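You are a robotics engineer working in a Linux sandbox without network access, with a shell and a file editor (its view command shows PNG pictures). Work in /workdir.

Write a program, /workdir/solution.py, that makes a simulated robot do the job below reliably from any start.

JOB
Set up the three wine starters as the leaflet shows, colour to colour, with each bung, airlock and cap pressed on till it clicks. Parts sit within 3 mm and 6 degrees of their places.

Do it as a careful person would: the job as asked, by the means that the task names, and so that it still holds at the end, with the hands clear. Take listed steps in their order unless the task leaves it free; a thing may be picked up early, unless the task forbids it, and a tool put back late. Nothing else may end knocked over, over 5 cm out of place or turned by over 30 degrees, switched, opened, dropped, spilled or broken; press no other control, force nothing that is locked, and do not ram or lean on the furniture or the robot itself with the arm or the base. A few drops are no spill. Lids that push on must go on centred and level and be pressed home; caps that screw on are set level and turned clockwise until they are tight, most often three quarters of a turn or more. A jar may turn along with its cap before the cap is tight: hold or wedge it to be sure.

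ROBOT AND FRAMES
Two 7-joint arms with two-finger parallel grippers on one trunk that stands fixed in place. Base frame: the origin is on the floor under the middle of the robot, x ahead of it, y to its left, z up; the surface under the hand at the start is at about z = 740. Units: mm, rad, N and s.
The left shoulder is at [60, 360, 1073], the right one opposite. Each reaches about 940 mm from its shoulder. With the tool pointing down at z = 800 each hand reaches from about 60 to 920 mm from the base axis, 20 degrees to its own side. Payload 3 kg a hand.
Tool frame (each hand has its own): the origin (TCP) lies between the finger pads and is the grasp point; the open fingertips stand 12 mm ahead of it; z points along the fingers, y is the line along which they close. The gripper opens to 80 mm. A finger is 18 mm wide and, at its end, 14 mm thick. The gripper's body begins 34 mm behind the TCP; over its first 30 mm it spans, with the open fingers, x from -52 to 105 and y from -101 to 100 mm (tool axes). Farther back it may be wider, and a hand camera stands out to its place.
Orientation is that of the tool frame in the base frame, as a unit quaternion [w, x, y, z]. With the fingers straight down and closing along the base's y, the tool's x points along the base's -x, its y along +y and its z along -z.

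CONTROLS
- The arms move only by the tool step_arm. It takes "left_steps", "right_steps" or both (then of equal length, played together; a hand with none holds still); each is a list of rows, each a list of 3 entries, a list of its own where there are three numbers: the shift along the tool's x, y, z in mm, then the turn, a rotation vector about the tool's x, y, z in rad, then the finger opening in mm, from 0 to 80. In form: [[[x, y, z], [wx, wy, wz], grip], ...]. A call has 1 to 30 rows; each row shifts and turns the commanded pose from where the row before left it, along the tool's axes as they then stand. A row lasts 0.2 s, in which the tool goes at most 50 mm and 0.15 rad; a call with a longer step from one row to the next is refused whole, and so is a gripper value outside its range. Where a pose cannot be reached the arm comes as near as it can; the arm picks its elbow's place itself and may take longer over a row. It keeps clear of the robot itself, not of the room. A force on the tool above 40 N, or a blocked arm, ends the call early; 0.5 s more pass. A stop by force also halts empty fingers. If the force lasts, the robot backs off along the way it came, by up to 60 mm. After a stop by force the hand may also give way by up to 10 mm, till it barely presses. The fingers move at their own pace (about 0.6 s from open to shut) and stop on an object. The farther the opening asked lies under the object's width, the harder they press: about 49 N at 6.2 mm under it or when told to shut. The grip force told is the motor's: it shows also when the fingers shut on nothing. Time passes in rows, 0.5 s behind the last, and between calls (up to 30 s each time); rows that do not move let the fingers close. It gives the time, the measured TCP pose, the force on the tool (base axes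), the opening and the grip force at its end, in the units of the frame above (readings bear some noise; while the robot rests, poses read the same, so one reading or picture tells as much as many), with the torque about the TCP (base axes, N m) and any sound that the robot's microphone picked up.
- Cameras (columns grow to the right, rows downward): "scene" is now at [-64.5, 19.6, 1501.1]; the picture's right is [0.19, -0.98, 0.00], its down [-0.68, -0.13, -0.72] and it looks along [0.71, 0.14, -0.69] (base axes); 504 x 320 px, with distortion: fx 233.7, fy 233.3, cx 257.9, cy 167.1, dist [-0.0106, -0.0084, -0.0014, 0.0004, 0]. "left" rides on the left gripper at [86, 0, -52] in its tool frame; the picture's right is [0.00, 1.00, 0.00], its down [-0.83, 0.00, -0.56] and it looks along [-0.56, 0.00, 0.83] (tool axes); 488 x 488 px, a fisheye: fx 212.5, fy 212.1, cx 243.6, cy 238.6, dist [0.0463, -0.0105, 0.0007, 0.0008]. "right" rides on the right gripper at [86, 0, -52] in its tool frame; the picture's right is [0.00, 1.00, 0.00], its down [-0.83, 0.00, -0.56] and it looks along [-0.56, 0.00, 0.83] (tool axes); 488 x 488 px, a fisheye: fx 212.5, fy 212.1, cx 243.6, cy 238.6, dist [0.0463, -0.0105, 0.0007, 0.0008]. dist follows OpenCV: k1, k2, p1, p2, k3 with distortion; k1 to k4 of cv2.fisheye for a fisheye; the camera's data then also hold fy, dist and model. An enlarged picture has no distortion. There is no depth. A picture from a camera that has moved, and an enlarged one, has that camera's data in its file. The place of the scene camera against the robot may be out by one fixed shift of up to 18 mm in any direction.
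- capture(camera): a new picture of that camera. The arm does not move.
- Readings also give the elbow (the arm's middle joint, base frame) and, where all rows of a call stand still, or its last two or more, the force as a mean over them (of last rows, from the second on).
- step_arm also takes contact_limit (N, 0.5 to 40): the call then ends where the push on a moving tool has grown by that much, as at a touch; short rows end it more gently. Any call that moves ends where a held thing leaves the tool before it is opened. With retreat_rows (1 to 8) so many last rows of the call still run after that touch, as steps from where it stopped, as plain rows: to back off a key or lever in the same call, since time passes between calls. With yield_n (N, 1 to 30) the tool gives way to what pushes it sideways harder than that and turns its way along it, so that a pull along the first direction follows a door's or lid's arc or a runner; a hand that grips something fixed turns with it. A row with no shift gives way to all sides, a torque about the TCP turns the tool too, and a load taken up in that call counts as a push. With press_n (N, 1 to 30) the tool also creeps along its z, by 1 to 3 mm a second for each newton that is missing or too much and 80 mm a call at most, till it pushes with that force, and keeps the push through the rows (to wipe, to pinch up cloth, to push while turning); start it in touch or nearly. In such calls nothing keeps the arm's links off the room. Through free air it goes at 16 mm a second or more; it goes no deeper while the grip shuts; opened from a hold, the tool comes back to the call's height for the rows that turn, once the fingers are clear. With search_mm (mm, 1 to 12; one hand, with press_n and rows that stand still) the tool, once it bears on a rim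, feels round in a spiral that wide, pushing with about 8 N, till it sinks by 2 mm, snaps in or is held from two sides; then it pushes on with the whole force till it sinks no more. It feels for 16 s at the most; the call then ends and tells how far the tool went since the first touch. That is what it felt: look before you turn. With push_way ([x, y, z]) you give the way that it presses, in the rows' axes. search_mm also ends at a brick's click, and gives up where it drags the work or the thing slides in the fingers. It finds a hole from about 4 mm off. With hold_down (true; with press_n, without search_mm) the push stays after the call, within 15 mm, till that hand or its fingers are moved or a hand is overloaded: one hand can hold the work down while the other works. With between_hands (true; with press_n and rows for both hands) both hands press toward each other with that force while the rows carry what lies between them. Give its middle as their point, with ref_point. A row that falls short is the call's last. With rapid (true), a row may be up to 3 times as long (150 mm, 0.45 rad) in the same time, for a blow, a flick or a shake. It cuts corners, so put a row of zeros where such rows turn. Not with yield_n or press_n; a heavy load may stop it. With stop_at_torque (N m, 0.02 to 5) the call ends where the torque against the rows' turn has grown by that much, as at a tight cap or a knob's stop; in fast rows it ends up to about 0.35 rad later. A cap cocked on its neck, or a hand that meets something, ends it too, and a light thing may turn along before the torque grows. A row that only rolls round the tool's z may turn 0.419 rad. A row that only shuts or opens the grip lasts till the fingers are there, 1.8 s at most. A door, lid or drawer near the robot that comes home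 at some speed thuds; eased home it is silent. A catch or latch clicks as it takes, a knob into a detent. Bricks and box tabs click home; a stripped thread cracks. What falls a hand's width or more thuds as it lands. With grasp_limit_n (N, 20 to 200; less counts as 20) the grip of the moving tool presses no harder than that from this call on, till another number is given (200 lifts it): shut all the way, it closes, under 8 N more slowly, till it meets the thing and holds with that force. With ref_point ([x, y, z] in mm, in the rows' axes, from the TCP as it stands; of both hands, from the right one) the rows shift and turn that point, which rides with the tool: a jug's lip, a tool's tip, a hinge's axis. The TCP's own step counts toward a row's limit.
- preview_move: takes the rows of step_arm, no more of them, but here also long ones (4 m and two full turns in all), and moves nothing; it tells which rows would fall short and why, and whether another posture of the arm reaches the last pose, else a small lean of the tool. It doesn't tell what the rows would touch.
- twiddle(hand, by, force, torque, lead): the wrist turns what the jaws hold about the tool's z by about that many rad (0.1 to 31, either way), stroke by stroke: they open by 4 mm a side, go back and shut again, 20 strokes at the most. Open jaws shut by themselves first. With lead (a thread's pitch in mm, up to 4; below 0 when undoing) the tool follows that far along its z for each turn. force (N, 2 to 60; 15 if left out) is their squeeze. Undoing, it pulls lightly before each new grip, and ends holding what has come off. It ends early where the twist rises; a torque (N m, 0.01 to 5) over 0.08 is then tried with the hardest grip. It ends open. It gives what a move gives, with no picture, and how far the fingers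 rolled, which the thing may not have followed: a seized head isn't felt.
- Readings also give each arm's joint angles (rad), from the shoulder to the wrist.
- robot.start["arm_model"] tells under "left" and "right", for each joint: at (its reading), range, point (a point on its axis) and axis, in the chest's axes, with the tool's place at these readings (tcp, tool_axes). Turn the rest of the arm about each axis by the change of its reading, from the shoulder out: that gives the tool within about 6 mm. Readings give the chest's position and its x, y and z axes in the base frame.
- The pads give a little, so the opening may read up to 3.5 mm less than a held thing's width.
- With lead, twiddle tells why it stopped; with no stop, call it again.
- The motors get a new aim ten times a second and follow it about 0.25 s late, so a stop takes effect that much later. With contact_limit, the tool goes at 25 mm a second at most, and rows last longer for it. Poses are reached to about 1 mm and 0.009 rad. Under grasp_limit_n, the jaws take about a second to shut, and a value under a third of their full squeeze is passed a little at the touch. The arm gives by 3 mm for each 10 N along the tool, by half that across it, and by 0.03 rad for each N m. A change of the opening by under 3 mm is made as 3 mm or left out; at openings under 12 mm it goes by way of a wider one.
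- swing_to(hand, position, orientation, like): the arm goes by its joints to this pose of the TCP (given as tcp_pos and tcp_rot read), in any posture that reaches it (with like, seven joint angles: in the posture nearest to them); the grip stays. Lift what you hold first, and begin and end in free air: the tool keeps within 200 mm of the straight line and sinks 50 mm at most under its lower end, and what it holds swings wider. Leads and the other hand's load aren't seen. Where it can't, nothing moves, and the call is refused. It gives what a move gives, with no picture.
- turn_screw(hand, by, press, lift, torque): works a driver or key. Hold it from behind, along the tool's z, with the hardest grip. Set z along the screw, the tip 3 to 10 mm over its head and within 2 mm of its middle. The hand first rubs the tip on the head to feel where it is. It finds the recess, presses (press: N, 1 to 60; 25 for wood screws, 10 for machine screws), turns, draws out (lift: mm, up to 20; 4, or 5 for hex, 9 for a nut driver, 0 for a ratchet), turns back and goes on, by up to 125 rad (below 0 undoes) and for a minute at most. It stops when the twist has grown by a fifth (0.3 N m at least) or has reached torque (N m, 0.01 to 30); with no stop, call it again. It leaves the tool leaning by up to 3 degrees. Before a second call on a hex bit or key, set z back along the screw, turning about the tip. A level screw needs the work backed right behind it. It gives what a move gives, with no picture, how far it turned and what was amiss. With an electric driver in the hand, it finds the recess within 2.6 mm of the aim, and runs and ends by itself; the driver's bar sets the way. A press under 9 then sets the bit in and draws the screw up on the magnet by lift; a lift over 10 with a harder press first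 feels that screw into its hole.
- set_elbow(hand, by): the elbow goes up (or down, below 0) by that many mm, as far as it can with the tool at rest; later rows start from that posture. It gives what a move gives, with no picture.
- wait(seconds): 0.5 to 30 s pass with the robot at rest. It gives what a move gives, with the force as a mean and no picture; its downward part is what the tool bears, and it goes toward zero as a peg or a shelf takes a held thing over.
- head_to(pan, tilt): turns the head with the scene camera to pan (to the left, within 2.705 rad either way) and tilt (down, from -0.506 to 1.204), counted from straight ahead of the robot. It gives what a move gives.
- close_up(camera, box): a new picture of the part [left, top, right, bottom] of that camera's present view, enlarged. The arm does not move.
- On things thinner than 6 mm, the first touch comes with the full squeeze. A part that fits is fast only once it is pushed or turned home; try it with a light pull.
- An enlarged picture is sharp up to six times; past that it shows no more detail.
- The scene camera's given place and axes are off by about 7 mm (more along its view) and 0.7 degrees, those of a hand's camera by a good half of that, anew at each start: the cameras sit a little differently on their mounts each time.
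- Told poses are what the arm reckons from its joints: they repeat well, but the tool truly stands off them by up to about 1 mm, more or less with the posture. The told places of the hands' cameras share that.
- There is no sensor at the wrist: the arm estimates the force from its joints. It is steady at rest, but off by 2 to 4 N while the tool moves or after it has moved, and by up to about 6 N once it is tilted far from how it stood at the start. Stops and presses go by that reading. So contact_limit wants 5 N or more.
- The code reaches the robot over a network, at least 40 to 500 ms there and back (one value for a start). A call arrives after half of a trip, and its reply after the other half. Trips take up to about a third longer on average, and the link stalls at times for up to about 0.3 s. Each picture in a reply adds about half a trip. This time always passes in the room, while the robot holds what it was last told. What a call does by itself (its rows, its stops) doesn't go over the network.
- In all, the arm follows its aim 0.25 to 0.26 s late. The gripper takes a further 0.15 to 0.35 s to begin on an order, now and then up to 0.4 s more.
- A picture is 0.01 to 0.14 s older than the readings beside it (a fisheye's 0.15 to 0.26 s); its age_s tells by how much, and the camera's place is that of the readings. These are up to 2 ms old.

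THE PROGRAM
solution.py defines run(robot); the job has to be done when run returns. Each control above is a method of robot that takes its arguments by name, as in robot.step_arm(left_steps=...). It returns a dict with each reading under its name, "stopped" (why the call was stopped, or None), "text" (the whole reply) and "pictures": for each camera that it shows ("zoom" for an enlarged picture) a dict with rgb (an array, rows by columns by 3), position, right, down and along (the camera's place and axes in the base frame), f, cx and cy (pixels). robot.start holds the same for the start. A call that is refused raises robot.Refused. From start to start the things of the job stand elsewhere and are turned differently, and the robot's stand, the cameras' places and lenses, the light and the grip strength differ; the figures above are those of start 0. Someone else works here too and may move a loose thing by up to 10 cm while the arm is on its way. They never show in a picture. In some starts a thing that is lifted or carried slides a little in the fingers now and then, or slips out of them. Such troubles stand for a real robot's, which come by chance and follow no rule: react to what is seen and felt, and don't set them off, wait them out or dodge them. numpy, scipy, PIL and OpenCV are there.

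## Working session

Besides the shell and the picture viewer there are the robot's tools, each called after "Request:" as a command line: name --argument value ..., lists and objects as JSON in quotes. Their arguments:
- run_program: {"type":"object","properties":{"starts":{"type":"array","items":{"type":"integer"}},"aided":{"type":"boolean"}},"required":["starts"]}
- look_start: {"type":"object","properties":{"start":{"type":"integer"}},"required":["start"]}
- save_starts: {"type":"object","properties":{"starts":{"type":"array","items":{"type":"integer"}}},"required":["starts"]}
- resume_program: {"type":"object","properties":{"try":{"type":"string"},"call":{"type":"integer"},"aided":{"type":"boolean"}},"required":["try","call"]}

Start 0 reads:
time: 0.0
left_tcp_pos: [495.9, 188.1, 1066.8]
left_tcp_rot: [0.0, 0.0, 1.0, 0.0]
left_wrist_force: [0.0, 0.0, 0.0]
left_torque: [0.0, 0.0, 0.0]
left_grip_width: 80.1
left_grip_force: 0.0
left_joint angles: [0.251, -0.23, 0.119, 2.337, 0.031, 1.033, 0.351]
left_elbow: [64.9, 348.8, 1399.0]
right_tcp_pos: [606.8, -292.3, 1072.4]
right_tcp_rot: [0.001, -0.001, 1.0, 0.0]
right_wrist_force: [0.0, 0.0, 0.0]
right_torque: [0.0, 0.0, 0.0]
right_grip_width: 80.1
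right_grip_force: 0.0
right_joint angles: [0.091, 0.009, 0.033, 2.054, 0.0, 1.077, 0.122]
right_elbow: [145.0, -349.9, 1387.9]
chest position: [-0.0, -0.0, 1072.9]
chest axes: [[1.0, 0.0, 0.0], [0.0, 1.0, 0.0], [0.0, 0.0, 1.0]]
head pan, tilt: [0.194, 0.761]
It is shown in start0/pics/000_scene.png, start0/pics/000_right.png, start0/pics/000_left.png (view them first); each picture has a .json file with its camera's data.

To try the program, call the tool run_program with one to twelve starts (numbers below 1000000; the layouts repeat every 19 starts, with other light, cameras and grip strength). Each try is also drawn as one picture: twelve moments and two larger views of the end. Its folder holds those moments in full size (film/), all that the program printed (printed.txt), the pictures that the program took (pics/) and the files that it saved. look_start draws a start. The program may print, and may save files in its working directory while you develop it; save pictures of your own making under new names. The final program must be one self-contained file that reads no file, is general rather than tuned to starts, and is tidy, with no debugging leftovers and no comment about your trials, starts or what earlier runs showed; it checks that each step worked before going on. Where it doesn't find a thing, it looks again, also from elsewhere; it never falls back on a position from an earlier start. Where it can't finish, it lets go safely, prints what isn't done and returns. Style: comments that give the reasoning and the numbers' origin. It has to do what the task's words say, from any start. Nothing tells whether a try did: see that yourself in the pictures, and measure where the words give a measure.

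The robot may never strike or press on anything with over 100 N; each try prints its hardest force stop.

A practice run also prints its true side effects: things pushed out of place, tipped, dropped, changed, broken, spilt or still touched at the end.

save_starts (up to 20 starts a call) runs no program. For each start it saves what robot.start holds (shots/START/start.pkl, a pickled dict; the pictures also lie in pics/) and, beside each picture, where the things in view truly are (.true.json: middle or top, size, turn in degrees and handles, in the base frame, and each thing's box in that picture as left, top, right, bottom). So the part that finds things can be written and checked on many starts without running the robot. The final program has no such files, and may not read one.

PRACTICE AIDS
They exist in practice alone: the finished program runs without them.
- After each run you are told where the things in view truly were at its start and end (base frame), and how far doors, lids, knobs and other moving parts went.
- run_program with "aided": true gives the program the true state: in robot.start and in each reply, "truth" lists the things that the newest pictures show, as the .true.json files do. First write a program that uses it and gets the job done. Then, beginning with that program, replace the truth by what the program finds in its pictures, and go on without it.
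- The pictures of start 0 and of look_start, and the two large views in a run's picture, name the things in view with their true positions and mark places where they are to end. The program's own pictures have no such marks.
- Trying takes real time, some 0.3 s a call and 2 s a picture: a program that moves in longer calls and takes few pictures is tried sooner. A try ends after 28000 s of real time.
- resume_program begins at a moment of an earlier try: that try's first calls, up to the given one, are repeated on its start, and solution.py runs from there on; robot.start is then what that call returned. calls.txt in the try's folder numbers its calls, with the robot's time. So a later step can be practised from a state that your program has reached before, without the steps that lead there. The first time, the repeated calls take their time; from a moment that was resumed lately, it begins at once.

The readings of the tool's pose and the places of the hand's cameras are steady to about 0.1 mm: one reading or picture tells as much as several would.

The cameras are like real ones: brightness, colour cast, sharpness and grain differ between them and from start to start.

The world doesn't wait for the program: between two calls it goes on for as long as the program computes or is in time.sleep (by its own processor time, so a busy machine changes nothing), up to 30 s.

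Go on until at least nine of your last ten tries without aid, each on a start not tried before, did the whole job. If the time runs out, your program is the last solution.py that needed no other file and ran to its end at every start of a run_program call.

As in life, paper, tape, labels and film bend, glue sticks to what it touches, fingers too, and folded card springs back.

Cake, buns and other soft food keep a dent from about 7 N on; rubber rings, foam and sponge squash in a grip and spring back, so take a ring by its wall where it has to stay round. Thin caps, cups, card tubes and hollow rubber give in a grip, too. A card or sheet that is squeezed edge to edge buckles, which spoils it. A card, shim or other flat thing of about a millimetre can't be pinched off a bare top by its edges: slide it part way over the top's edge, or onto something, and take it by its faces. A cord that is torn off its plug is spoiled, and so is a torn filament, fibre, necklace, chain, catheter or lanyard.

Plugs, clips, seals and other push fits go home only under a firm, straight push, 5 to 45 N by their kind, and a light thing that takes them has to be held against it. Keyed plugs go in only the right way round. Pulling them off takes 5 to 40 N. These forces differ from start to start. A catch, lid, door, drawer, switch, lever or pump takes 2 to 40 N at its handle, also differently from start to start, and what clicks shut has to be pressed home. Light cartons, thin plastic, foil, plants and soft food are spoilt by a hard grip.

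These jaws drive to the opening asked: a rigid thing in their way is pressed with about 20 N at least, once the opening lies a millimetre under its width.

```bash
cd /workdir; ls -laR . | head -50; cat start0/pics/*.json; nproc; free -g; python3 -c "import cv2, numpy, scipy; print(cv2.__version__, numpy.__version__, scipy.__version__)"
```

```text
.:
total 16
drwxr-xr-x  4 agent agent 4096 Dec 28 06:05 .
drwxr-xr-x 22 root  root  4096 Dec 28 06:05 ..
drwxr-xr-x  2 agent agent 4096 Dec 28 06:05 pics
drwxr-xr-x  3 agent agent 4096 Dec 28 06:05 start0

./pics:
total 8
drwxr-xr-x 2 agent agent 4096 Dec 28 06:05 .
drwxr-xr-x 4 agent agent 4096 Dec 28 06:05 ..

./start0:
total 12
drwxr-xr-x 3 agent agent 4096 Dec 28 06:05 .
drwxr-xr-x 4 agent agent 4096 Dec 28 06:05 ..
drwxr-xr-x 2 agent agent 4096 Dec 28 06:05 pics

./start0/pics:
total 908
drwxr-xr-x 2 agent agent   4096 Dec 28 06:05 .
drwxr-xr-x 3 agent agent   4096 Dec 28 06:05 ..
-rw-r--r-- 1 agent agent    269 Jan  1  1970 000_left.json
-rw-r--r-- 1 agent agent 367331 Jan  1  1970 000_left.png
-rw-r--r-- 1 agent agent    271 Jan  1  1970 000_right.json
-rw-r--r-- 1 agent agent 299421 Jan  1  1970 000_right.png
-rw-r--r-- 1 agent agent    273 Jan  1  1970 000_scene.json
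-rw-r--r-- 1 agent agent 237001 Jan  1  1970 000_scene.png
{"position": [410.4, 188.9, 1118.6], "right": [0.0004, 1.0, -0.0003], "down": [0.8272, -0.0002, 0.562], "along": [0.562, -0.0004, -0.8272], "f": 212.5, "cx": 243.6, "cy": 238.6, "fy": 212.1, "dist": [0.0463, -0.0105, 0.0007, 0.0008], "model": "fisheye", "age_s": 0.227}{"position": [521.0, -292.5, 1124.7], "right": [-0.0013, 1.0, -0.0003], "down": [0.8268, 0.0013, 0.5624], "along": [0.5624, 0.0005, -0.8268], "f": 212.5, "cx": 243.6, "cy": 238.6, "fy": 212.1, "dist": [0.0463, -0.0105, 0.0007, 0.0008], "model": "fisheye", "age_s": 0.184}{"position": [-64.5, 19.6, 1501.1], "right": [0.1932, -0.9812, 0.0], "down": [-0.6762, -0.1332, -0.7246], "along": [0.7109, 0.14, -0.6892], "f": 233.7, "cx": 257.9, "cy": 167.1, "fy": 233.3, "dist": [-0.0106, -0.0084, -0.0014, 0.0004, 0], "model": "radial", "age_s": 0.043}2
               total        used        free      shared  buff/cache   available
Mem:               3           0           3           0           0           3
Swap:              0           0           0
4.12.0 2.3.5 1.16.1
```

View /workdir/start0/pics/000_scene.png

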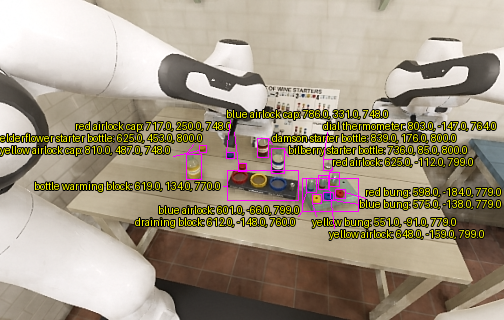

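View /workdir/start0/pics/000_right.png

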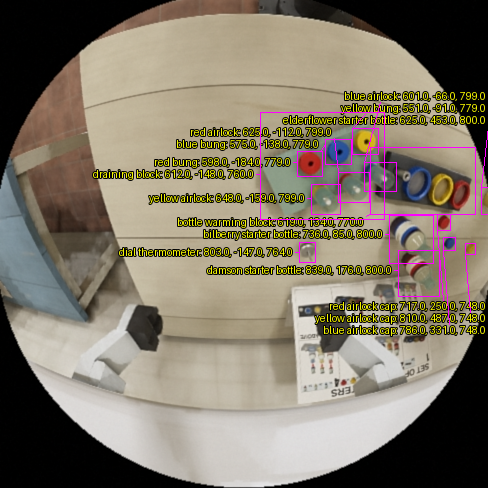

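View /workdir/start0/pics/000_left.png

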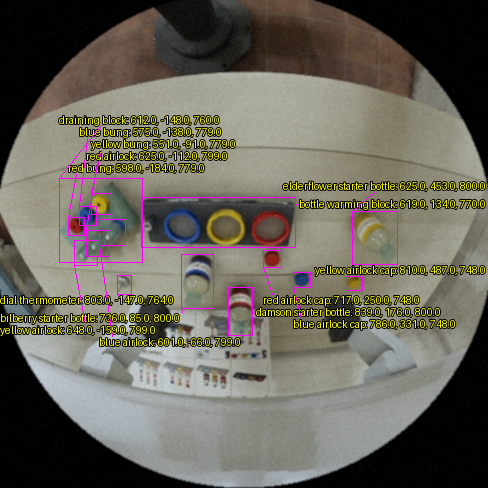

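Request:
save_starts --starts '[0,1,2,3,4,5,6,7,8,9,10,11,12,13,14,15,16,17,18]'

```text
shots/0: start.pkl, pics/000_scene.true.json, pics/000_right.true.json, pics/000_left.true.json
shots/1: start.pkl, pics/000_scene.true.json, pics/000_right.true.json, pics/000_left.true.json
shots/2: start.pkl, pics/000_scene.true.json, pics/000_right.true.json, pics/000_left.true.json
shots/3: start.pkl, pics/000_scene.true.json, pics/000_right.true.json, pics/000_left.true.json
shots/4: start.pkl, pics/000_scene.true.json, pics/000_right.true.json, pics/000_left.true.json
shots/5: start.pkl, pics/000_scene.true.json, pics/000_right.true.json, pics/000_left.true.json
shots/6: start.pkl, pics/000_scene.true.json, pics/000_right.true.json, pics/000_left.true.json
shots/7: start.pkl, pics/000_scene.true.json, pics/000_right.true.json, pics/000_left.true.json
shots/8: start.pkl, pics/000_scene.true.json, pics/000_right.true.json, pics/000_left.true.json
shots/9: start.pkl, pics/000_scene.true.json, pics/000_right.true.json, pics/000_left.true.json
shots/10: start.pkl, pics/000_scene.true.json, pics/000_right.true.json, pics/000_left.true.json
shots/11: start.pkl, pics/000_scene.true.json, pics/000_right.true.json, pics/000_left.true.json
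shots/12: start.pkl, pics/000_scene.true.json, pics/000_right.true.json, pics/000_left.true.json
shots/13: start.pkl, pics/000_scene.true.json, pics/000_right.true.json, pics/000_left.true.json
shots/14: start.pkl, pics/000_scene.true.json, pics/000_right.true.json, pics/000_left.true.json
shots/15: start.pkl, pics/000_scene.true.json, pics/000_right.true.json, pics/000_left.true.json
shots/16: start.pkl, pics/000_scene.true.json, pics/000_right.true.json, pics/000_left.true.json
shots/17: start.pkl, pics/000_scene.true.json, pics/000_right.true.json, pics/000_left.true.json
shots/18: start.pkl, pics/000_scene.true.json, pics/000_right.true.json, pics/000_left.true.json
```

```bash
cd /workdir; cat > solution.py <<'EOF'
import numpy as np, pickle
def run(robot):
    s = robot.start
    print({k:(v if k not in('pictures',) else list(v)) for k,v in s.items()})
    print({k:(v if k!='rgb' else v.shape) for k,v in s['pictures']['left'].items()})
    r = robot.close_up(camera='scene', box=[240,75,350,150])
    print({k:(v if k!='rgb' else v.shape) for k,v in r['pictures']['zoom'].items()})
    print(r['text'])
    r = robot.close_up(camera='left', box=[125,300,285,410])
    r = robot.close_up(camera='right', box=[280,270,440,420])
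    r = robot.close_up(camera='right', box=[260,110,400,250])
    r = robot.close_up(camera='left', box=[140,180,320,340])
    r = robot.close_up(camera='scene', box=[290,160,370,220])
EOF
```

```text
(no output)
```

Request:
run_program --starts '[0]' --aided true

```text
start 0: the program ran to its end; ended at 3 s after 6 calls; force stops 0; side effects: none; picture: runs/002_start0/film.png
truly, at the start (base frame, mm): bottle warming block middle [619.0, 134.0, 770.0], turned -93.0 degrees; damson starter bottle middle [839.0, 176.0, 800.0], turned -88.0 degrees; elderflower starter bottle middle [625.0, 453.0, 800.0], turned -47.0 degrees; bilberry starter bottle middle [736.0, 85.0, 800.0], turned 55.0 degrees; dial thermometer middle [803.0, -147.0, 764.0], turned -101.0 degrees; red bung middle [598.0, -184.0, 779.0], turned -63.0 degrees; red airlock middle [625.0, -112.0, 799.0], turned -63.0 degrees; red airlock cap middle [717.0, 250.0, 748.0], turned -77.0 degrees; yellow bung middle [551.0, -91.0, 779.0], turned -63.0 degrees; yellow airlock middle [648.0, -159.0, 799.0], turned -63.0 degrees; yellow airlock cap middle [810.0, 487.0, 748.0], turned 164.0 degrees; blue bung middle [575.0, -138.0, 779.0], turned -63.0 degrees; blue airlock middle [601.0, -66.0, 799.0], turned -63.0 degrees; blue airlock cap middle [786.0, 331.0, 748.0], turned -72.0 degrees; draining block middle [612.0, -148.0, 760.0], turned -63.0 degrees
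truly, at the end (base frame, mm): bottle warming block middle [619.0, 134.0, 770.0], turned -93.0 degrees; damson starter bottle middle [839.0, 176.0, 800.0], turned -88.0 degrees; elderflower starter bottle middle [625.0, 453.0, 800.0], turned -47.0 degrees; bilberry starter bottle middle [736.0, 85.0, 800.0], turned 55.0 degrees; dial thermometer middle [803.0, -147.0, 764.0], turned -101.0 degrees; red bung middle [598.0, -184.0, 779.0], turned -63.0 degrees; red airlock middle [625.0, -112.0, 799.0], turned -63.0 degrees; red airlock cap middle [717.0, 250.0, 748.0], turned -77.0 degrees; yellow bung middle [551.0, -91.0, 779.0], turned -63.0 degrees; yellow airlock middle [648.0, -159.0, 799.0], turned -63.0 degrees; yellow airlock cap middle [810.0, 487.0, 748.0], turned 164.0 degrees; blue bung middle [575.0, -138.0, 779.0], turned -63.0 degrees; blue airlock middle [601.0, -66.0, 799.0], turned -63.0 degrees; blue airlock cap middle [786.0, 331.0, 748.0], turned -72.0 degrees; draining block middle [612.0, -148.0, 760.0], turned -63.0 degrees
entre': [786.0, 331.0, 748.0], 'size': [37.0, 36.0, 16.0], 'yaw': -72.0, 'tilt': 0, 'foot_top_z': [740.0, 756.0]}, {'name': 'draining block', 'centre': [612.0, -148.0, 760.0], 'size': [200.0, 100.0, 40.0], 'yaw': -63.0, 'tilt': 0, 'foot_top_z': [740.0, 780.0]}], 'pictures': ['scene', 'right', 'left'], 'arm_model': {'left': {'at': [0.25185, -0.23091, 0.11833, 2.33769, 0.03142, 1.03289, 0.35081], 'range': [[-2.86234, 2.86234], [-1.72788, 1.72788], [-2.86234, 2.86234], [0.10472, 3.03687], [-2.86234, 2.86234], [-0.57596, 3.12414], [-3.64774, 2.07694]], 'point': [[60.0, 360.0, 0.0], [60.0, 360.0, 0.0], [-10.0, 378.0, 307.6], [64.8, 348.7, 326.4], [413.3, 218.3, 200.6], [413.3, 218.3, 200.6], [495.9, 188.0, 93.6]], 'axis': [[0.0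, 0.0, -1.0], [0.2492, 0.9684, 0.0], [0.2216, -0.057, -0.9735], [0.3589, 0.933, 0.027], [-0.8066, 0.2954, 0.512], [0.344, 0.939, 0.0001], [-0.0004, 0.0001, 1.0]], 'slides': [False, False, False, False, False, False, False], 'tcp': [496.0, 188.0, -6.4], 'tool_axes': [[-1.0, 0.0003, -0.0004], [0.0003, 1.0, -0.0001], [0.0004, -0.0001, -1.0]]}, 'right': {'at': [0.09006, 0.00942, 0.03334, 2.05408, -0.00035, 1.07722, 0.12235], 'range': [[-2.86234, 2.86234], [-1.72788, 1.72788], [-2.86234, 2.86234], [0.10472, 3.03687], [-2.86234, 2.86234], [-0.57596, 3.12414], [-3.64774, 2.07694]], 'point': [[60.0, -360.0, 0.0], [60.0, -360.0, 0.0], [63.0, -359.7, 316.0], [144.8, -349.6, 315.2], [519.3, -303.1, 206.3], [519.3, -303.1, 206.3], [606.7, -292.2, 99.4]], 'axis': [[0.0, 0.0, 1.0], [-0.0899, 0.9959, 0.0], [0.0093, 0.0008, 1.0], [-0.1231, 0.9924, 0.0003], [0.8744, 0.1086, -0.473], [-0.1233, 0.9924, 0.0], [0.001, 0.0001, -1.0]], 'slides': [False, False, False, False, False, False, False], 'tcp': [606.8, -292.2, -0.6], 'tool_axes': [[-1.0, -0.0012, -0.001], [-0.0012, 1.0, 0.0001], [0.001, 0.0001, -1.0]]}}}
{'position': array([ 410.4,  188.9, 1118.6]), 'right': array([ 4.e-04,  1.e+00, -3.e-04]), 'down': array([ 8.272e-01, -2.000e-04,  5.620e-01]), 'along': array([ 5.620e-01, -4.000e-04, -8.272e-01]), 'f': 212.5, 'cx': 243.6, 'cy': 238.6, 'fy': 212.1, 'dist': array([ 0.0463, -0.0105,  0.0007,  0.0008]), 'model': 'fisheye', 'age_s': 0.227, 'rgb': (488, 488, 3)}
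{'position': array([ -64.5,   19.6, 1501.1]), 'right': array([ 0.1932, -0.9812,  0.    ]), 'down': array([-0.6762, -0.1332, -0.7246]), 'along': array([ 0.7109,  0.14  , -0.6892]), 'f': 990.5, 'cx': 94.2, 'cy': 391.5, 'age_s': 0.046, 'rgb': (319, 504, 3)}
4.24 times; it has an f, cx and cy of its own
```

```bash
cd /workdir; ls -R runs/002_start0 shots/0; cat runs/002_start0/printed.txt | head -c 5000; echo; cat shots/0/pics/000_left.true.json
```

```text
runs/002_start0:
calls.txt
film
film.png
pics
printed.txt
solution.py

runs/002_start0/film:
00_0s.png
01_0s.png
02_0s.png
03_0s.png
04_0s.png
05_0s.png
06_3s.png
07_3s.png
08_3s.png
09_3s.png
10_3s.png
11_3s.png

runs/002_start0/pics:
000_left.json
000_left.png
000_right.json
000_right.png
000_scene.json
000_scene.png
001_zoom.json
001_zoom.png
002_zoom.json
002_zoom.png
003_zoom.json
003_zoom.png
004_zoom.json
004_zoom.png
005_zoom.json
005_zoom.png
006_zoom.json
006_zoom.png

shots/0:
pics
start.pkl

shots/0/pics:
000_left.json
000_left.png
000_left.true.json
000_right.json
000_right.png
000_right.true.json
000_scene.json
000_scene.png
000_scene.true.json
{'stopped': None, 'text': 'time: 0.0\nleft_tcp_pos: [495.9, 188.1, 1066.8]\nleft_tcp_rot: [0.0, 0.0, 1.0, 0.0]\nleft_wrist_force: [0.0, 0.0, 0.0]\nleft_torque: [0.0, 0.0, 0.0]\nleft_grip_width: 80.1\nleft_grip_force: 0.0\nleft_joint angles: [0.251, -0.23, 0.119, 2.337, 0.031, 1.033, 0.351]\nleft_elbow: [64.9, 348.8, 1399.0]\nright_tcp_pos: [606.8, -292.3, 1072.4]\nright_tcp_rot: [0.001, -0.001, 1.0, 0.0]\nright_wrist_force: [0.0, 0.0, 0.0]\nright_torque: [0.0, 0.0, 0.0]\nright_grip_width: 80.1\nright_grip_force: 0.0\nright_joint angles: [0.091, 0.009, 0.033, 2.054, 0.0, 1.077, 0.122]\nright_elbow: [145.0, -349.9, 1387.9]\nchest position: [-0.0, -0.0, 1072.9]\nchest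 axes: [[1.0, 0.0, 0.0], [0.0, 1.0, 0.0], [0.0, 0.0, 1.0]]\nhead pan, tilt: [0.194, 0.761]', 'time': 0.0, 'left_tcp_pos': [495.9, 188.1, 1066.8], 'left_tcp_rot': [0.0, 0.0, 1.0, 0.0], 'left_wrist_force': [0.0, 0.0, 0.0], 'left_torque': [0.0, 0.0, 0.0], 'left_grip_width': 80.1, 'left_grip_force': 0.0, 'left_joint angles': [0.251, -0.23, 0.119, 2.337, 0.031, 1.033, 0.351], 'left_elbow': [64.9, 348.8, 1399.0], 'right_tcp_pos': [606.8, -292.3, 1072.4], 'right_tcp_rot': [0.001, -0.001, 1.0, 0.0], 'right_wrist_force': [0.0, 0.0, 0.0], 'right_torque': [0.0, 0.0, 0.0], 'right_grip_width': 80.1, 'right_grip_force': 0.0, 'right_joint angles': [0.091, 0.009, 0.033, 2.054, 0.0, 1.077, 0.122], 'right_elbow': [145.0, -349.9, 1387.9], 'chest position': [-0.0, -0.0, 1072.9], 'chest axes': [[1.0, 0.0, 0.0], [0.0, 1.0, 0.0], [0.0, 0.0, 1.0]], 'head pan, tilt': [0.194, 0.761], 'truth': [{'name': 'bottle warming block', 'centre': [619.0, 134.0, 770.0], 'size': [298.0, 96.0, 60.0], 'yaw': -93.0, 'tilt': 0, 'foot_top_z': [740.0, 800.0]}, {'name': 'damson starter bottle', 'centre': [839.0, 176.0, 800.0], 'size': [56.0, 56.0, 120.0], 'yaw': -88.0, 'tilt': 0, 'foot_top_z': [740.0, 860.0]}, {'name': 'elderflower starter bottle', 'centre': [625.0, 453.0, 800.0], 'size': [56.0, 56.0, 120.0], 'yaw': -47.0, 'tilt': 0, 'foot_top_z': [740.0, 860.0]}, {'name': 'bilberry starter bottle', 'centre': [736.0, 85.0, 800.0], 'size': [56.0, 56.0, 120.0], 'yaw': 55.0, 'tilt': 0, 'foot_top_z': [740.0, 860.0]}, {'name': 'dial thermometer', 'centre': [803.0, -147.0, 764.0], 'size': [36.0, 36.0, 48.0], 'yaw': -101.0, 'tilt': 180, 'foot_top_z': [740.0, 788.0]}, {'name': 'red bung', 'centre': [598.0, -184.0, 779.0], 'size': [36.0, 36.0, 27.0], 'yaw': -63.0, 'tilt': 0, 'foot_top_z': [766.0, 793.0]}, {'name': 'red airlock',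 'centre': [625.0, -112.0, 799.0], 'size': [30.0, 30.0, 78.0], 'yaw': -63.0, 'tilt': 0, 'foot_top_z': [760.0, 838.0]}, {'name': 'red airlock cap', 'centre': [717.0, 250.0, 748.0], 'size': [37.0, 36.0, 16.0], 'yaw': -77.0, 'tilt': 0, 'foot_top_z': [740.0, 756.0]}, {'name': 'yellow bung', 'centre': [551.0, -91.0, 779.0], 'size': [36.0, 36.0, 27.0], 'yaw': -63.0, 'tilt': 0, 'foot_top_z': [766.0, 793.0]}, {'name': 'yellow airlock', 'centre': [648.0, -159.0, 799.0], 'size': [30.0, 30.0, 78.0], 'yaw': -63.0, 'tilt': 0, 'foot_top_z': [760.0, 838.0]}, {'name': 'yellow airlock cap', 'centre': [810.0, 487.0, 748.0], 'size': [37.0, 36.0, 16.0], 'yaw': 164.0, 'tilt': 0, 'foot_top_z': [740.0, 756.0]}, {'name': 'blue bung', 'centre': [575.0, -138.0, 779.0], 'size': [36.0, 36.0, 27.0], 'yaw': -63.0, 'tilt': 0, 'foot_top_z': [766.0, 793.0]}, {'name': 'blue airlock', 'centre': [601.0, -66.0, 799.0], 'size': [30.0, 30.0, 78.0], 'yaw': -63.0, 'tilt': 0, 'foot_top_z': [760.0, 838.0]}, {'name': 'blue airlock cap', 'centre': [786.0, 331.0, 748.0], 'size': [37.0, 36.0, 16.0], 'yaw': -72.0, 'tilt': 0, 'foot_top_z': [740.0, 756.0]}, {'name': 'draining block', 'centre': [612.0, -148.0, 760.0], 'size': [200.0, 100.0, 40.0], 'yaw': -63.0, 'tilt': 0, 'foot_top_z': [740.0, 780.0]}], 'pictures': ['scene', 'right', 'left'], 'arm_model': {'left': {'at': [0.25185, -0.23091, 0.11833, 2.33769, 0.03142, 1.03289, 0.35081], 'range': [[-2.86234, 2.86234], [-1.72788, 1.72788], [-2.86234, 2.86234], [0.10472, 3.03687], [-2.86234, 2.86234], [-0.57596, 3.12414], [-3.64774, 2.07694]], 'point': [[60.0, 360.0, 0.0], [60.0, 360.0, 0.0], [-10.0, 378.0, 307.6], [64.8, 348.7, 326.4], [413.3, 218.3, 200.6], [413.3, 218.3, 200.6], [495.9, 188.0, 93.6]], 'axis': [[0.0, 0.0, -1.0], [0.2492, 0.9684, 0.0], [0.2216, -0.057, -0.9735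], [0.3589, 0.933, 0.027], [-0.8066, 0.2954, 0.512], [0.344, 0.939, 0.0001], [-0.0004, 0.0001, 1.0]], 'slides': [False, False, False, False, False, False, False], 'tcp': [496.0, 188.0, -6.4], 'tool_axes': [[-1.0, 0.0003, -0.0004], [0.0003, 1.0, -0.0001], [0.0004, -0.0001, -1.0]]}, 'right': {'at': [0.09006, 0.00942, 0.03334, 2.05408, -0.00035, 1.07722, 0.12235], 'range': [[-2.86234, 2.86234], [-1.72788, 1.72788], [-2.86234, 2.86234], [0.10472, 3.03687], [-2.86234, 2.86234], [-0.57596, 3.12414], [-3.64774, 2.07694]], 'point': [[60.0, -360.0, 0.0], [60.0, -360.0, 0.0], [63.0, -359.7, 316.0], [144.8, -349.6, 315.2], [519.3, -303.1, 206.3], [519.3, -303.1, 206.3], [606.7, -292.2, 99.4]], 'axis': [[0.0, 0.0, 1.0], 
{"time_s": 0.0, "things": [{"name": "bottle warming block", "centre": [619.0, 134.0, 770.0], "size": [298.0, 96.0, 60.0], "yaw": -93.0, "tilt": 0, "foot_top_z": [740.0, 800.0], "box": [141, 197, 295, 247]}, {"name": "damson starter bottle", "centre": [839.0, 176.0, 800.0], "size": [56.0, 56.0, 120.0], "yaw": -88.0, "tilt": 0, "foot_top_z": [740.0, 860.0], "box": [228, 287, 252, 335]}, {"name": "elderflower starter bottle", "centre": [625.0, 453.0, 800.0], "size": [56.0, 56.0, 120.0], "yaw": -47.0, "tilt": 0, "foot_top_z": [740.0, 860.0], "box": [352, 211, 397, 264]}, {"name": "bilberry starter bottle", "centre": [736.0, 85.0, 800.0], "size": [56.0, 56.0, 120.0], "yaw": 55.0, "tilt": 0, "foot_top_z": [740.0, 860.0], "box": [181, 254, 213, 308]}, {"name": "dial thermometer", "centre": [803.0, -147.0, 764.0], "size": [36.0, 36.0, 48.0], "yaw": -101.0, "tilt": 180, "foot_top_z": [740.0, 788.0], "box": [117, 275, 131, 294]}, {"name": "red bung", "centre": [598.0, -184.0, 779.0], "size": [36.0, 36.0, 27.0], "yaw": -63.0, "tilt": 0, "foot_top_z": [766.0, 793.0], "box": [68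, 217, 84, 235]}, {"name": "red airlock", "centre": [625.0, -112.0, 799.0], "size": [30.0, 30.0, 78.0], "yaw": -63.0, "tilt": 0, "foot_top_z": [760.0, 838.0], "box": [86, 230, 109, 256]}, {"name": "red airlock cap", "centre": [717.0, 250.0, 748.0], "size": [37.0, 36.0, 16.0], "yaw": -77.0, "tilt": 0, "foot_top_z": [740.0, 756.0], "box": [263, 250, 281, 267]}, {"name": "yellow bung", "centre": [551.0, -91.0, 779.0], "size": [36.0, 36.0, 27.0], "yaw": -63.0, "tilt": 0, "foot_top_z": [766.0, 793.0], "box": [91, 193, 111, 214]}, {"name": "yellow airlock", "centre": [648.0, -159.0, 799.0], "size": [30.0, 30.0, 78.0], "yaw": -63.0, "tilt": 0, "foot_top_z": [760.0, 838.0], "box": [74, 240, 97, 265]}, {"name": "yellow airlock cap", "centre": [810.0, 487.0, 748.0], "size": [37.0, 36.0, 16.0], "yaw": 164.0, "tilt": 0, "foot_top_z": [740.0, 756.0], "box": [347, 276, 362, 290]}, {"name": "blue bung", "centre": [575.0, -138.0, 779.0], "size": [36.0, 36.0, 27.0], "yaw": -63.0, "tilt": 0, "foot_top_z": [766.0, 793.0], "box": [79, 206, 96, 225]}, {"name": "blue airlock", "centre": [601.0, -66.0, 799.0], "size": [30.0, 30.0, 78.0], "yaw": -63.0, "tilt": 0, "foot_top_z": [760.0, 838.0], "box": [99, 219, 125, 245]}, {"name": "blue airlock cap", "centre": [786.0, 331.0, 748.0], "size": [37.0, 36.0, 16.0], "yaw": -72.0, "tilt": 0, "foot_top_z": [740.0, 756.0], "box": [293, 272, 310, 287]}, {"name": "draining block", "centre": [612.0, -148.0, 760.0], "size": [200.0, 100.0, 40.0], "yaw": -63.0, "tilt": 0, "foot_top_z": [740.0, 780.0], "box": [59, 178, 142, 262]}]}
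```

```bash
cd /workdir; cat > mont.py <<'EOF'
import sys, cv2, numpy as np
def mont(files, out, cols=3, scale=1.0):
    ims=[cv2.imread(f) if isinstance(f,str) else f for f in files]
    ims=[cv2.resize(i,None,fx=scale,fy=scale,interpolation=cv2.INTER_CUBIC if scale>1 else cv2.INTER_AREA) for i in ims]
    h=max(i.shape[0] for i in ims); w=max(i.shape[1] for i in ims)
    rows=(len(ims)+cols-1)//cols
    M=np.zeros((rows*h,cols*w,3),np.uint8)
    for k,i in enumerate(ims):
        M[k//cols*h:k//cols*h+i.shape[0],k%cols*w:k%cols*w+i.shape[1]]=i
    cv2.imwrite(out,M)
if __name__=='__main__':
    mont(sys.argv[4:],sys.argv[1],int(sys.argv[2]),float(sys.argv[3]))
EOF
python3 mont.py /tmp/m.png 3 1.2 runs/002_start0/pics/00[1-6]_zoom.png
```

```text
(no output)
```

View /tmp/m.png

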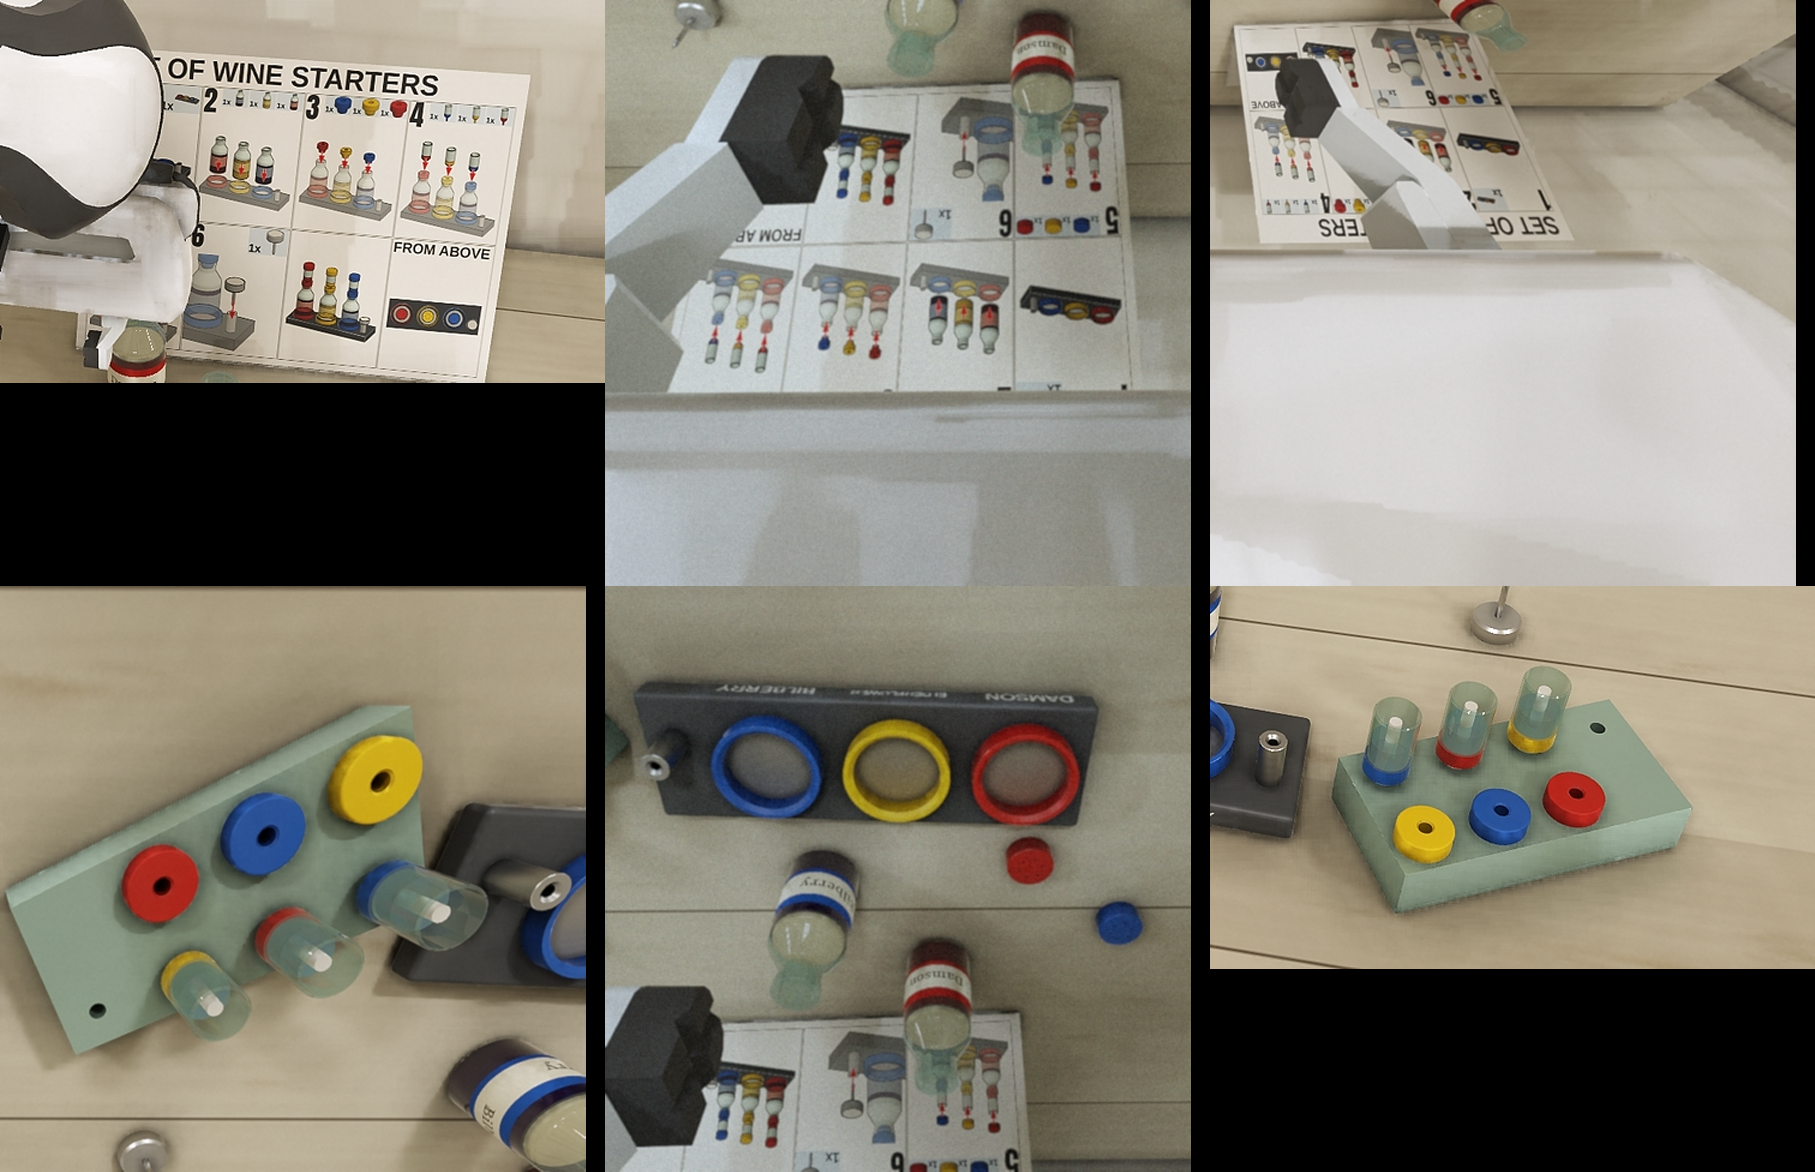

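```bash
cd /workdir; cat > truth.py <<'EOF'
import json,pickle,glob
def load(s):
    T={}
    for c in ('scene','left','right'):
        for t in json.load(open(f'shots/{s}/pics/000_{c}.true.json'))['things']:
            T[t['name']]=t
    return T
if __name__=='__main__':
  for s in range(19):
    T=load(s); st=pickle.load(open(f'shots/{s}/start.pkl','rb'))
    print('---',s,st['left_tcp_pos'],st['right_tcp_pos'],st['head pan, tilt'],st['chest position'],len(T))
    print('; '.join(f"{k.replace('starter ','').replace('airlock cap','cap').replace('bottle warming ','')} {[int(x) for x in t['centre']]} y{int(t['yaw'])}"+(f" t{t['tilt']}" if t['tilt'] else '') for k,t in sorted(T.items())))
  S={}
  for s in range(19):
    for k,t in load(s).items(): S.setdefault(k,set()).add((tuple(t['size']),t['foot_top_z'][0]-load(s)['draining block']['foot_top_z'][0]))
  print(S)
EOF
python3 truth.py; python3 mont.py /tmp/m.png 4 0.95 $(for i in $(seq 0 18); do echo shots/$i/pics/000_scene.png; done)
```

```text
--- 0 [495.9, 188.1, 1066.8] [606.8, -292.3, 1072.4] [0.194, 0.761] [-0.0, -0.0, 1072.9] 15
bilberry bottle [736, 85, 800] y55; blue airlock [601, -66, 799] y-63; blue cap [786, 331, 748] y-72; blue bung [575, -138, 779] y-63; block [619, 134, 770] y-93; damson bottle [839, 176, 800] y-88; dial thermometer [803, -147, 764] y-101 t180; draining block [612, -148, 760] y-63; elderflower bottle [625, 453, 800] y-47; red airlock [625, -112, 799] y-63; red cap [717, 250, 748] y-77; red bung [598, -184, 779] y-63; yellow airlock [648, -159, 799] y-63; yellow cap [810, 487, 748] y164; yellow bung [551, -91, 779] y-63
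--- 1 [578.5, 171.3, 1082.1] [490.1, -287.4, 1083.8] [0.035, 0.84] [0.2, 0.0, 1072.9] 15
bilberry bottle [645, 210, 800] y110; blue airlock [614, -255, 799] y-96; blue cap [697, 379, 748] y-59; blue bung [553, -301, 779] y-96; block [506, 65, 770] y7; damson bottle [774, 186, 800] y-7; dial thermometer [449, -49, 764] y-89 t180; draining block [578, -329, 760] y-96; elderflower bottle [565, 384, 800] y59; red airlock [608, -306, 799] y-96; red cap [551, 234, 748] y96; red bung [547, -352, 779] y-96; yellow airlock [603, -358, 799] y-96; yellow cap [697, -59, 748] y-71; yellow bung [558, -249, 779] y-96
--- 2 [478.9, 237.0, 990.2] [602.4, -215.8, 1076.9] [0.314, 0.915] [0.2, 0.1, 1072.9] 15
bilberry bottle [352, 357, 800] y128; blue airlock [666, -64, 799] y-85; blue cap [551, 174, 748] y96; blue bung [615, -121, 779] y-85; block [425, 94, 770] y96; damson bottle [638, 320, 800] y70; dial thermometer [370, -146, 758] y-51 t92; draining block [645, -144, 760] y-85; elderflower bottle [429, 497, 800] y-65; red airlock [671, -116, 799] y-85; red cap [587, 86, 748] y143; red bung [620, -173, 779] y-85; yellow airlock [675, -168, 799] y-85; yellow cap [805, 363, 748] y-20; yellow bung [610, -69, 779] y-85
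--- 3 [573.8, 337.9, 1014.4] [609.4, -247.2, 1069.1] [0.216, 0.881] [-0.1, 0.1, 1072.9] 15
bilberry bottle [448, 369, 800] y-150; blue airlock [439, -107, 799] y-56; blue cap [738, 339, 748] y-76; blue bung [421, -181, 779] y-56; block [469, 92, 770] y133; damson bottle [707, 68, 800] y84; dial thermometer [759, -57, 758] y160 t92; draining block [459, -187, 760] y-56; elderflower bottle [554, 588, 800] y0; red airlock [468, -150, 799] y-56; red cap [535, 476, 748] y-67; red bung [450, -224, 779] y-56; yellow airlock [497, -193, 799] y-56; yellow cap [663, 277, 748] y129; yellow bung [392, -138, 779] y-56
--- 4 [417.6, 356.7, 1039.1] [408.3, -44.0, 1057.1] [0.281, 0.831] [0.0, -0.0, 1073.1] 15
bilberry bottle [498, 514, 800] y-66; blue airlock [541, -63, 799] y-95; blue cap [370, 497, 748] y-160; blue bung [481, -110, 779] y-95; block [523, 246, 770] y89; damson bottle [690, 176, 800] y-28; dial thermometer [683, 50, 758] y-61 t92; draining block [506, -139, 760] y-95; elderflower bottle [571, 642, 800] y127; red airlock [536, -115, 799] y-95; red cap [711, 584, 748] y43; red bung [476, -162, 779] y-95; yellow airlock [532, -167, 799] y-95; yellow cap [637, 429, 748] y39; yellow bung [485, -59, 779] y-95
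--- 5 [509.4, 286.2, 1002.9] [653.5, -211.7, 1045.8] [0.115, 0.846] [-0.0, 0.0, 1073.0] 16
bilberry bottle [553, 368, 800] y11; blue airlock [507, -146, 799] y-97; blue cap [672, 288, 748] y-105; blue bung [445, -191, 779] y-97; block [484, 150, 770] y85; damson bottle [629, 117, 800] y97; dial thermometer [537, -252, 764] y-89 t180; draining block [470, -220, 760] y-97; elderflower bottle [727, 423, 800] y124; leaflet [874, 72, 873] y-89; red airlock [501, -198, 799] y-97; red cap [650, 431, 748] y172; red bung [439, -243, 779] y-97; yellow airlock [494, -250, 799] y-97; yellow cap [573, 470, 748] y-36; yellow bung [451, -140, 779] y-97
--- 6 [530.8, 268.9, 1048.2] [502.7, -164.4, 1053.2] [0.143, 0.822] [-0.1, 0.0, 1073.0] 15
bilberry bottle [786, 304, 800] y157; blue airlock [674, -56, 799] y-70; blue cap [565, 221, 748] y179; blue bung [638, -124, 779] y-70; block [595, 72, 770] y-8; damson bottle [482, 475, 800] y178; dial thermometer [785, -247, 758] y65 t92; draining block [673, -139, 760] y-70; elderflower bottle [463, 332, 800] y-7; red airlock [691, -105, 799] y-70; red cap [455, 222, 748] y-11; red bung [656, -173, 779] y-70; yellow airlock [708, -154, 799] y-70; yellow cap [601, 507, 748] y175; yellow bung [621, -75, 779] y-70
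--- 7 [493.4, 212.0, 1014.1] [517.6, -248.8, 1047.7] [0.133, 0.873] [0.1, -0.1, 1073.0] 16
bilberry bottle [485, 220, 800] y-105; blue airlock [528, -119, 799] y-118; blue cap [441, 468, 748] y45; blue bung [454, -139, 779] y-118; block [586, 56, 770] y-177; damson bottle [629, 315, 800] y-168; dial thermometer [662, -111, 758] y146 t92; draining block [467, -175, 760] y-118; elderflower bottle [694, 505, 800] y-98; leaflet [864, 227, 873] y-86; red airlock [504, -165, 799] y-118; red cap [370, 295, 748] y-114; red bung [430, -185, 779] y-118; yellow airlock [480, -211, 799] y-118; yellow cap [561, 229, 748] y-141; yellow bung [478, -93, 779] y-118
--- 8 [475.6, 378.3, 1006.0] [480.5, -62.5, 997.1] [0.279, 0.846] [-0.1, 0.2, 1073.0] 15
bilberry bottle [463, 510, 800] y177; blue airlock [623, 47, 799] y-87; blue cap [659, 405, 748] y-83; blue bung [569, -8, 779] y-87; block [619, 228, 770] y157; damson bottle [531, 430, 800] y-3; dial thermometer [685, -108, 751] y164 t65; draining block [599, -33, 760] y-87; elderflower bottle [706, 582, 800] y-73; red airlock [625, -5, 799] y-87; red cap [377, 233, 748] y122; red bung [572, -60, 779] y-87; yellow airlock [628, -57, 799] y-87; yellow cap [782, 402, 748] y-163; yellow bung [567, 44, 779] y-87
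--- 9 [617.2, 151.0, 1035.4] [509.3, -302.0, 997.8] [0.166, 0.836] [0.0, 0.0, 1073.0] 16
bilberry bottle [710, 245, 800] y-81; blue airlock [662, -246, 799] y-81; blue cap [543, 543, 748] y-61; blue bung [615, -306, 779] y-81; block [569, 35, 770] y-149; damson bottle [714, 374, 800] y99; dial thermometer [544, -150, 758] y30 t92; draining block [647, -328, 760] y-81; elderflower bottle [405, 330, 800] y-104; leaflet [896, -25, 873] y-83; red airlock [670, -298, 799] y-81; red cap [574, 300, 748] y-99; red bung [623, -358, 779] y-81; yellow airlock [678, -349, 799] y-81; yellow cap [431, 220, 748] y-137; yellow bung [607, -255, 779] y-81
--- 10 [407.0, 56.5, 1058.7] [422.8, -324.3, 1085.0] [0.075, 0.904] [0.0, 0.1, 1073.1] 15
bilberry bottle [414, 59, 800] y-87; blue airlock [683, -275, 799] y-121; blue cap [711, 210, 748] y-125; blue bung [608, -290, 779] y-121; block [557, -6, 770] y-97; damson bottle [585, 330, 800] y58; dial thermometer [679, -156, 758] y107 t92; draining block [619, -327, 760] y-121; elderflower bottle [311, 296, 800] y97; red airlock [656, -319, 799] y-121; red cap [599, 238, 748] y72; red bung [582, -335, 779] y-121; yellow airlock [630, -364, 799] y-121; yellow cap [694, 146, 748] y101; yellow bung [635, -246, 779] y-121
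--- 11 [498.7, 216.5, 991.7] [515.3, -207.0, 1025.3] [0.133, 0.815] [-0.1, 0.0, 1073.0] 15
bilberry bottle [524, 225, 800] y-175; blue airlock [570, -148, 799] y-77; blue cap [594, 247, 748] y-116; blue bung [527, -211, 779] y-77; block [673, 46, 770] y149; damson bottle [602, 345, 800] y-68; dial thermometer [704, -337, 751] y-91 t65; draining block [561, -230, 760] y-77; elderflower bottle [786, 488, 800] y-38; red airlock [582, -198, 799] y-77; red cap [735, 230, 748] y-42; red bung [539, -262, 779] y-77; yellow airlock [594, -249, 799] y-77; yellow cap [653, 493, 748] y-95; yellow bung [516, -160, 779] y-77
--- 12 [485.8, 185.0, 1026.0] [479.6, -260.9, 1004.1] [0.168, 0.88] [0.0, 0.2, 1073.1] 15
bilberry bottle [802, 345, 800] y135; blue airlock [673, -124, 799] y-104; blue cap [665, 144, 748] y155; blue bung [606, -161, 779] y-104; block [494, 11, 770] y9; damson bottle [453, 227, 800] y137; dial thermometer [350, -106, 751] y-167 t65; draining block [626, -193, 760] y-104; elderflower bottle [565, 402, 800] y-83; red airlock [660, -174, 799] y-104; red cap [709, 372, 748] y-137; red bung [593, -211, 779] y-104; yellow airlock [647, -225, 799] y-104; yellow cap [780, 100, 748] y114; yellow bung [619, -110, 779] y-104
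--- 13 [631.2, 203.6, 1036.2] [623.5, -279.0, 1085.8] [0.108, 0.845] [0.1, 0.0, 1072.9] 16
bilberry bottle [679, 328, 800] y13; blue airlock [609, -188, 799] y-70; blue cap [412, 238, 748] y147; blue bung [574, -256, 779] y-70; block [541, 47, 770] y171; damson bottle [628, 200, 800] y80; dial thermometer [573, -95, 758] y45 t92; draining block [610, -271, 760] y-70; elderflower bottle [564, 416, 800] y158; leaflet [861, 62, 873] y-95; red airlock [627, -237, 799] y-70; red cap [673, 426, 748] y-24; red bung [593, -305, 779] y-70; yellow airlock [645, -286, 799] y-70; yellow cap [486, 272, 748] y-45; yellow bung [556, -208, 779] y-70
--- 14 [633.4, 225.8, 1004.1] [544.5, -293.7, 986.8] [0.176, 0.815] [0.0, 0.1, 1072.9] 15
bilberry bottle [766, 185, 800] y-147; blue airlock [696, -20, 799] y-63; blue cap [572, 209, 748] y-25; blue bung [669, -91, 779] y-63; block [530, -117, 770] y-87; damson bottle [668, 231, 800] y-162; dial thermometer [609, -317, 758] y-69 t92; draining block [706, -102, 760] y-63; elderflower bottle [528, 512, 800] y88; red airlock [719, -66, 799] y-63; red cap [847, 394, 748] y130; red bung [693, -138, 779] y-63; yellow airlock [743, -112, 799] y-63; yellow cap [601, 357, 748] y-128; yellow bung [646, -45, 779] y-63
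--- 15 [480.1, 71.5, 986.5] [418.1, -337.4, 1024.7] [-0.007, 0.852] [-0.1, -0.2, 1073.0] 16
bilberry bottle [720, 290, 800] y39; blue airlock [514, -256, 799] y-92; blue cap [444, 108, 748] y-33; blue bung [456, -306, 779] y-92; block [559, -23, 770] y-91; damson bottle [675, 144, 800] y60; dial thermometer [758, -373, 758] y89 t92; draining block [484, -333, 760] y-92; elderflower bottle [599, 418, 800] y94; leaflet [885, 76, 873] y-92; red airlock [512, -308, 799] y-92; red cap [531, 225, 748] y-115; red bung [455, -358, 779] y-92; yellow airlock [511, -360, 799] y-92; yellow cap [615, 267, 748] y-78; yellow bung [458, -254, 779] y-92
--- 16 [530.6, 158.4, 1033.7] [563.2, -290.6, 1048.1] [-0.133, 0.822] [0.1, 0.1, 1073.0] 15
bilberry bottle [627, 326, 800] y-22; blue airlock [552, -209, 799] y-61; blue cap [659, -130, 748] y31; blue bung [527, -281, 779] y-61; block [588, 17, 770] y-3; damson bottle [825, 98, 800] y8; dial thermometer [636, -550, 758] y46 t92; draining block [565, -291, 760] y-61; elderflower bottle [779, 269, 800] y-104; red airlock [577, -254, 799] y-61; red cap [610, 238, 748] y167; red bung [552, -327, 779] y-61; yellow airlock [602, -300, 799] y-61; yellow cap [729, -141, 748] y-15; yellow bung [503, -236, 779] y-61
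--- 17 [680.1, 163.3, 1079.5] [585.3, -296.7, 1032.9] [0.145, 0.895] [0.1, 0.0, 1072.9] 16
bilberry bottle [711, 167, 800] y-91; blue airlock [624, -178, 799] y-83; blue cap [390, 453, 748] y102; blue bung [575, -236, 779] y-83; block [425, 67, 770] y-172; damson bottle [451, 231, 800] y111; dial thermometer [602, 13, 758] y64 t92; draining block [606, -259, 760] y-83; elderflower bottle [722, 423, 800] y-162; leaflet [918, 26, 873] y-93; red airlock [630, -230, 799] y-83; red cap [607, 412, 748] y15; red bung [581, -288, 779] y-83; yellow airlock [637, -281, 799] y-83; yellow cap [713, 66, 748] y177; yellow bung [569, -185, 779] y-83
--- 18 [659.9, 227.4, 1000.6] [568.5, -233.8, 1094.4] [0.185, 0.866] [-0.1, 0.0, 1073.1] 16
bilberry bottle [665, 412, 800] y54; blue airlock [526, -172, 799] y-116; blue cap [411, 238, 748] y-70; blue bung [453, -194, 779] y-116; block [567, 70, 770] y-75; damson bottle [537, 317, 800] y108; dial thermometer [729, -303, 758] y-32 t92; draining block [467, -230, 760] y-116; elderflower bottle [442, 459, 800] y-30; leaflet [885, 101, 873] y-98; red airlock [503, -218, 799] y-116; red cap [334, 177, 748] y75; red bung [430, -241, 779] y-116; yellow airlock [481, -265, 799] y-116; yellow cap [698, 59, 748] y-91; yellow bung [476, -147, 779] y-116
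{'bottle warming block': {((298.0, 96.0, 60.0), 0.0)}, 'damson starter bottle': {((56.0, 56.0, 120.0), 0.0)}, 'elderflower starter bottle': {((56.0, 56.0, 120.0), 0.0)}, 'bilberry starter bottle': {((56.0, 56.0, 120.0), 0.0)}, 'dial thermometer': {((36.0, 36.0, 48.0), 0.0), ((36.0, 36.0, 48.0), -7.0), ((36.0, 36.0, 48.0), -17.0), ((36.0, 36.0, 48.0), -8.0), ((36.0, 36.0, 48.0), -18.0), ((36.0, 36.0, 48.0), -6.0), ((36.0, 36.0, 48.0), -22.0)}, 'red bung': {((36.0, 36.0, 27.0), 26.0)}, 'red airlock': {((30.0, 30.0, 78.0), 20.0)}, 'red airlock cap': {((37.0, 36.0, 16.0), 0.0)}, 'yellow bung': {((36.0, 36.0, 27.0), 26.0)}, 'yellow airlock': {((30.0, 30.0, 78.0), 20.0)}, 'yellow airlock cap': {((37.0, 36.0, 16.0), 0.0)}, 'blue bung': {((36.0, 36.0, 27.0), 26.0)}, 'blue airlock': {((30.0, 30.0, 78.0), 20.0)}, 'blue airlock cap': {((37.0, 36.0, 16.0), 0.0)}, 'draining block': {((200.0, 100.0, 40.0), 0.0)}, 'leaflet': {((420.0, 193.0, 265.0), 0.0)}}
```

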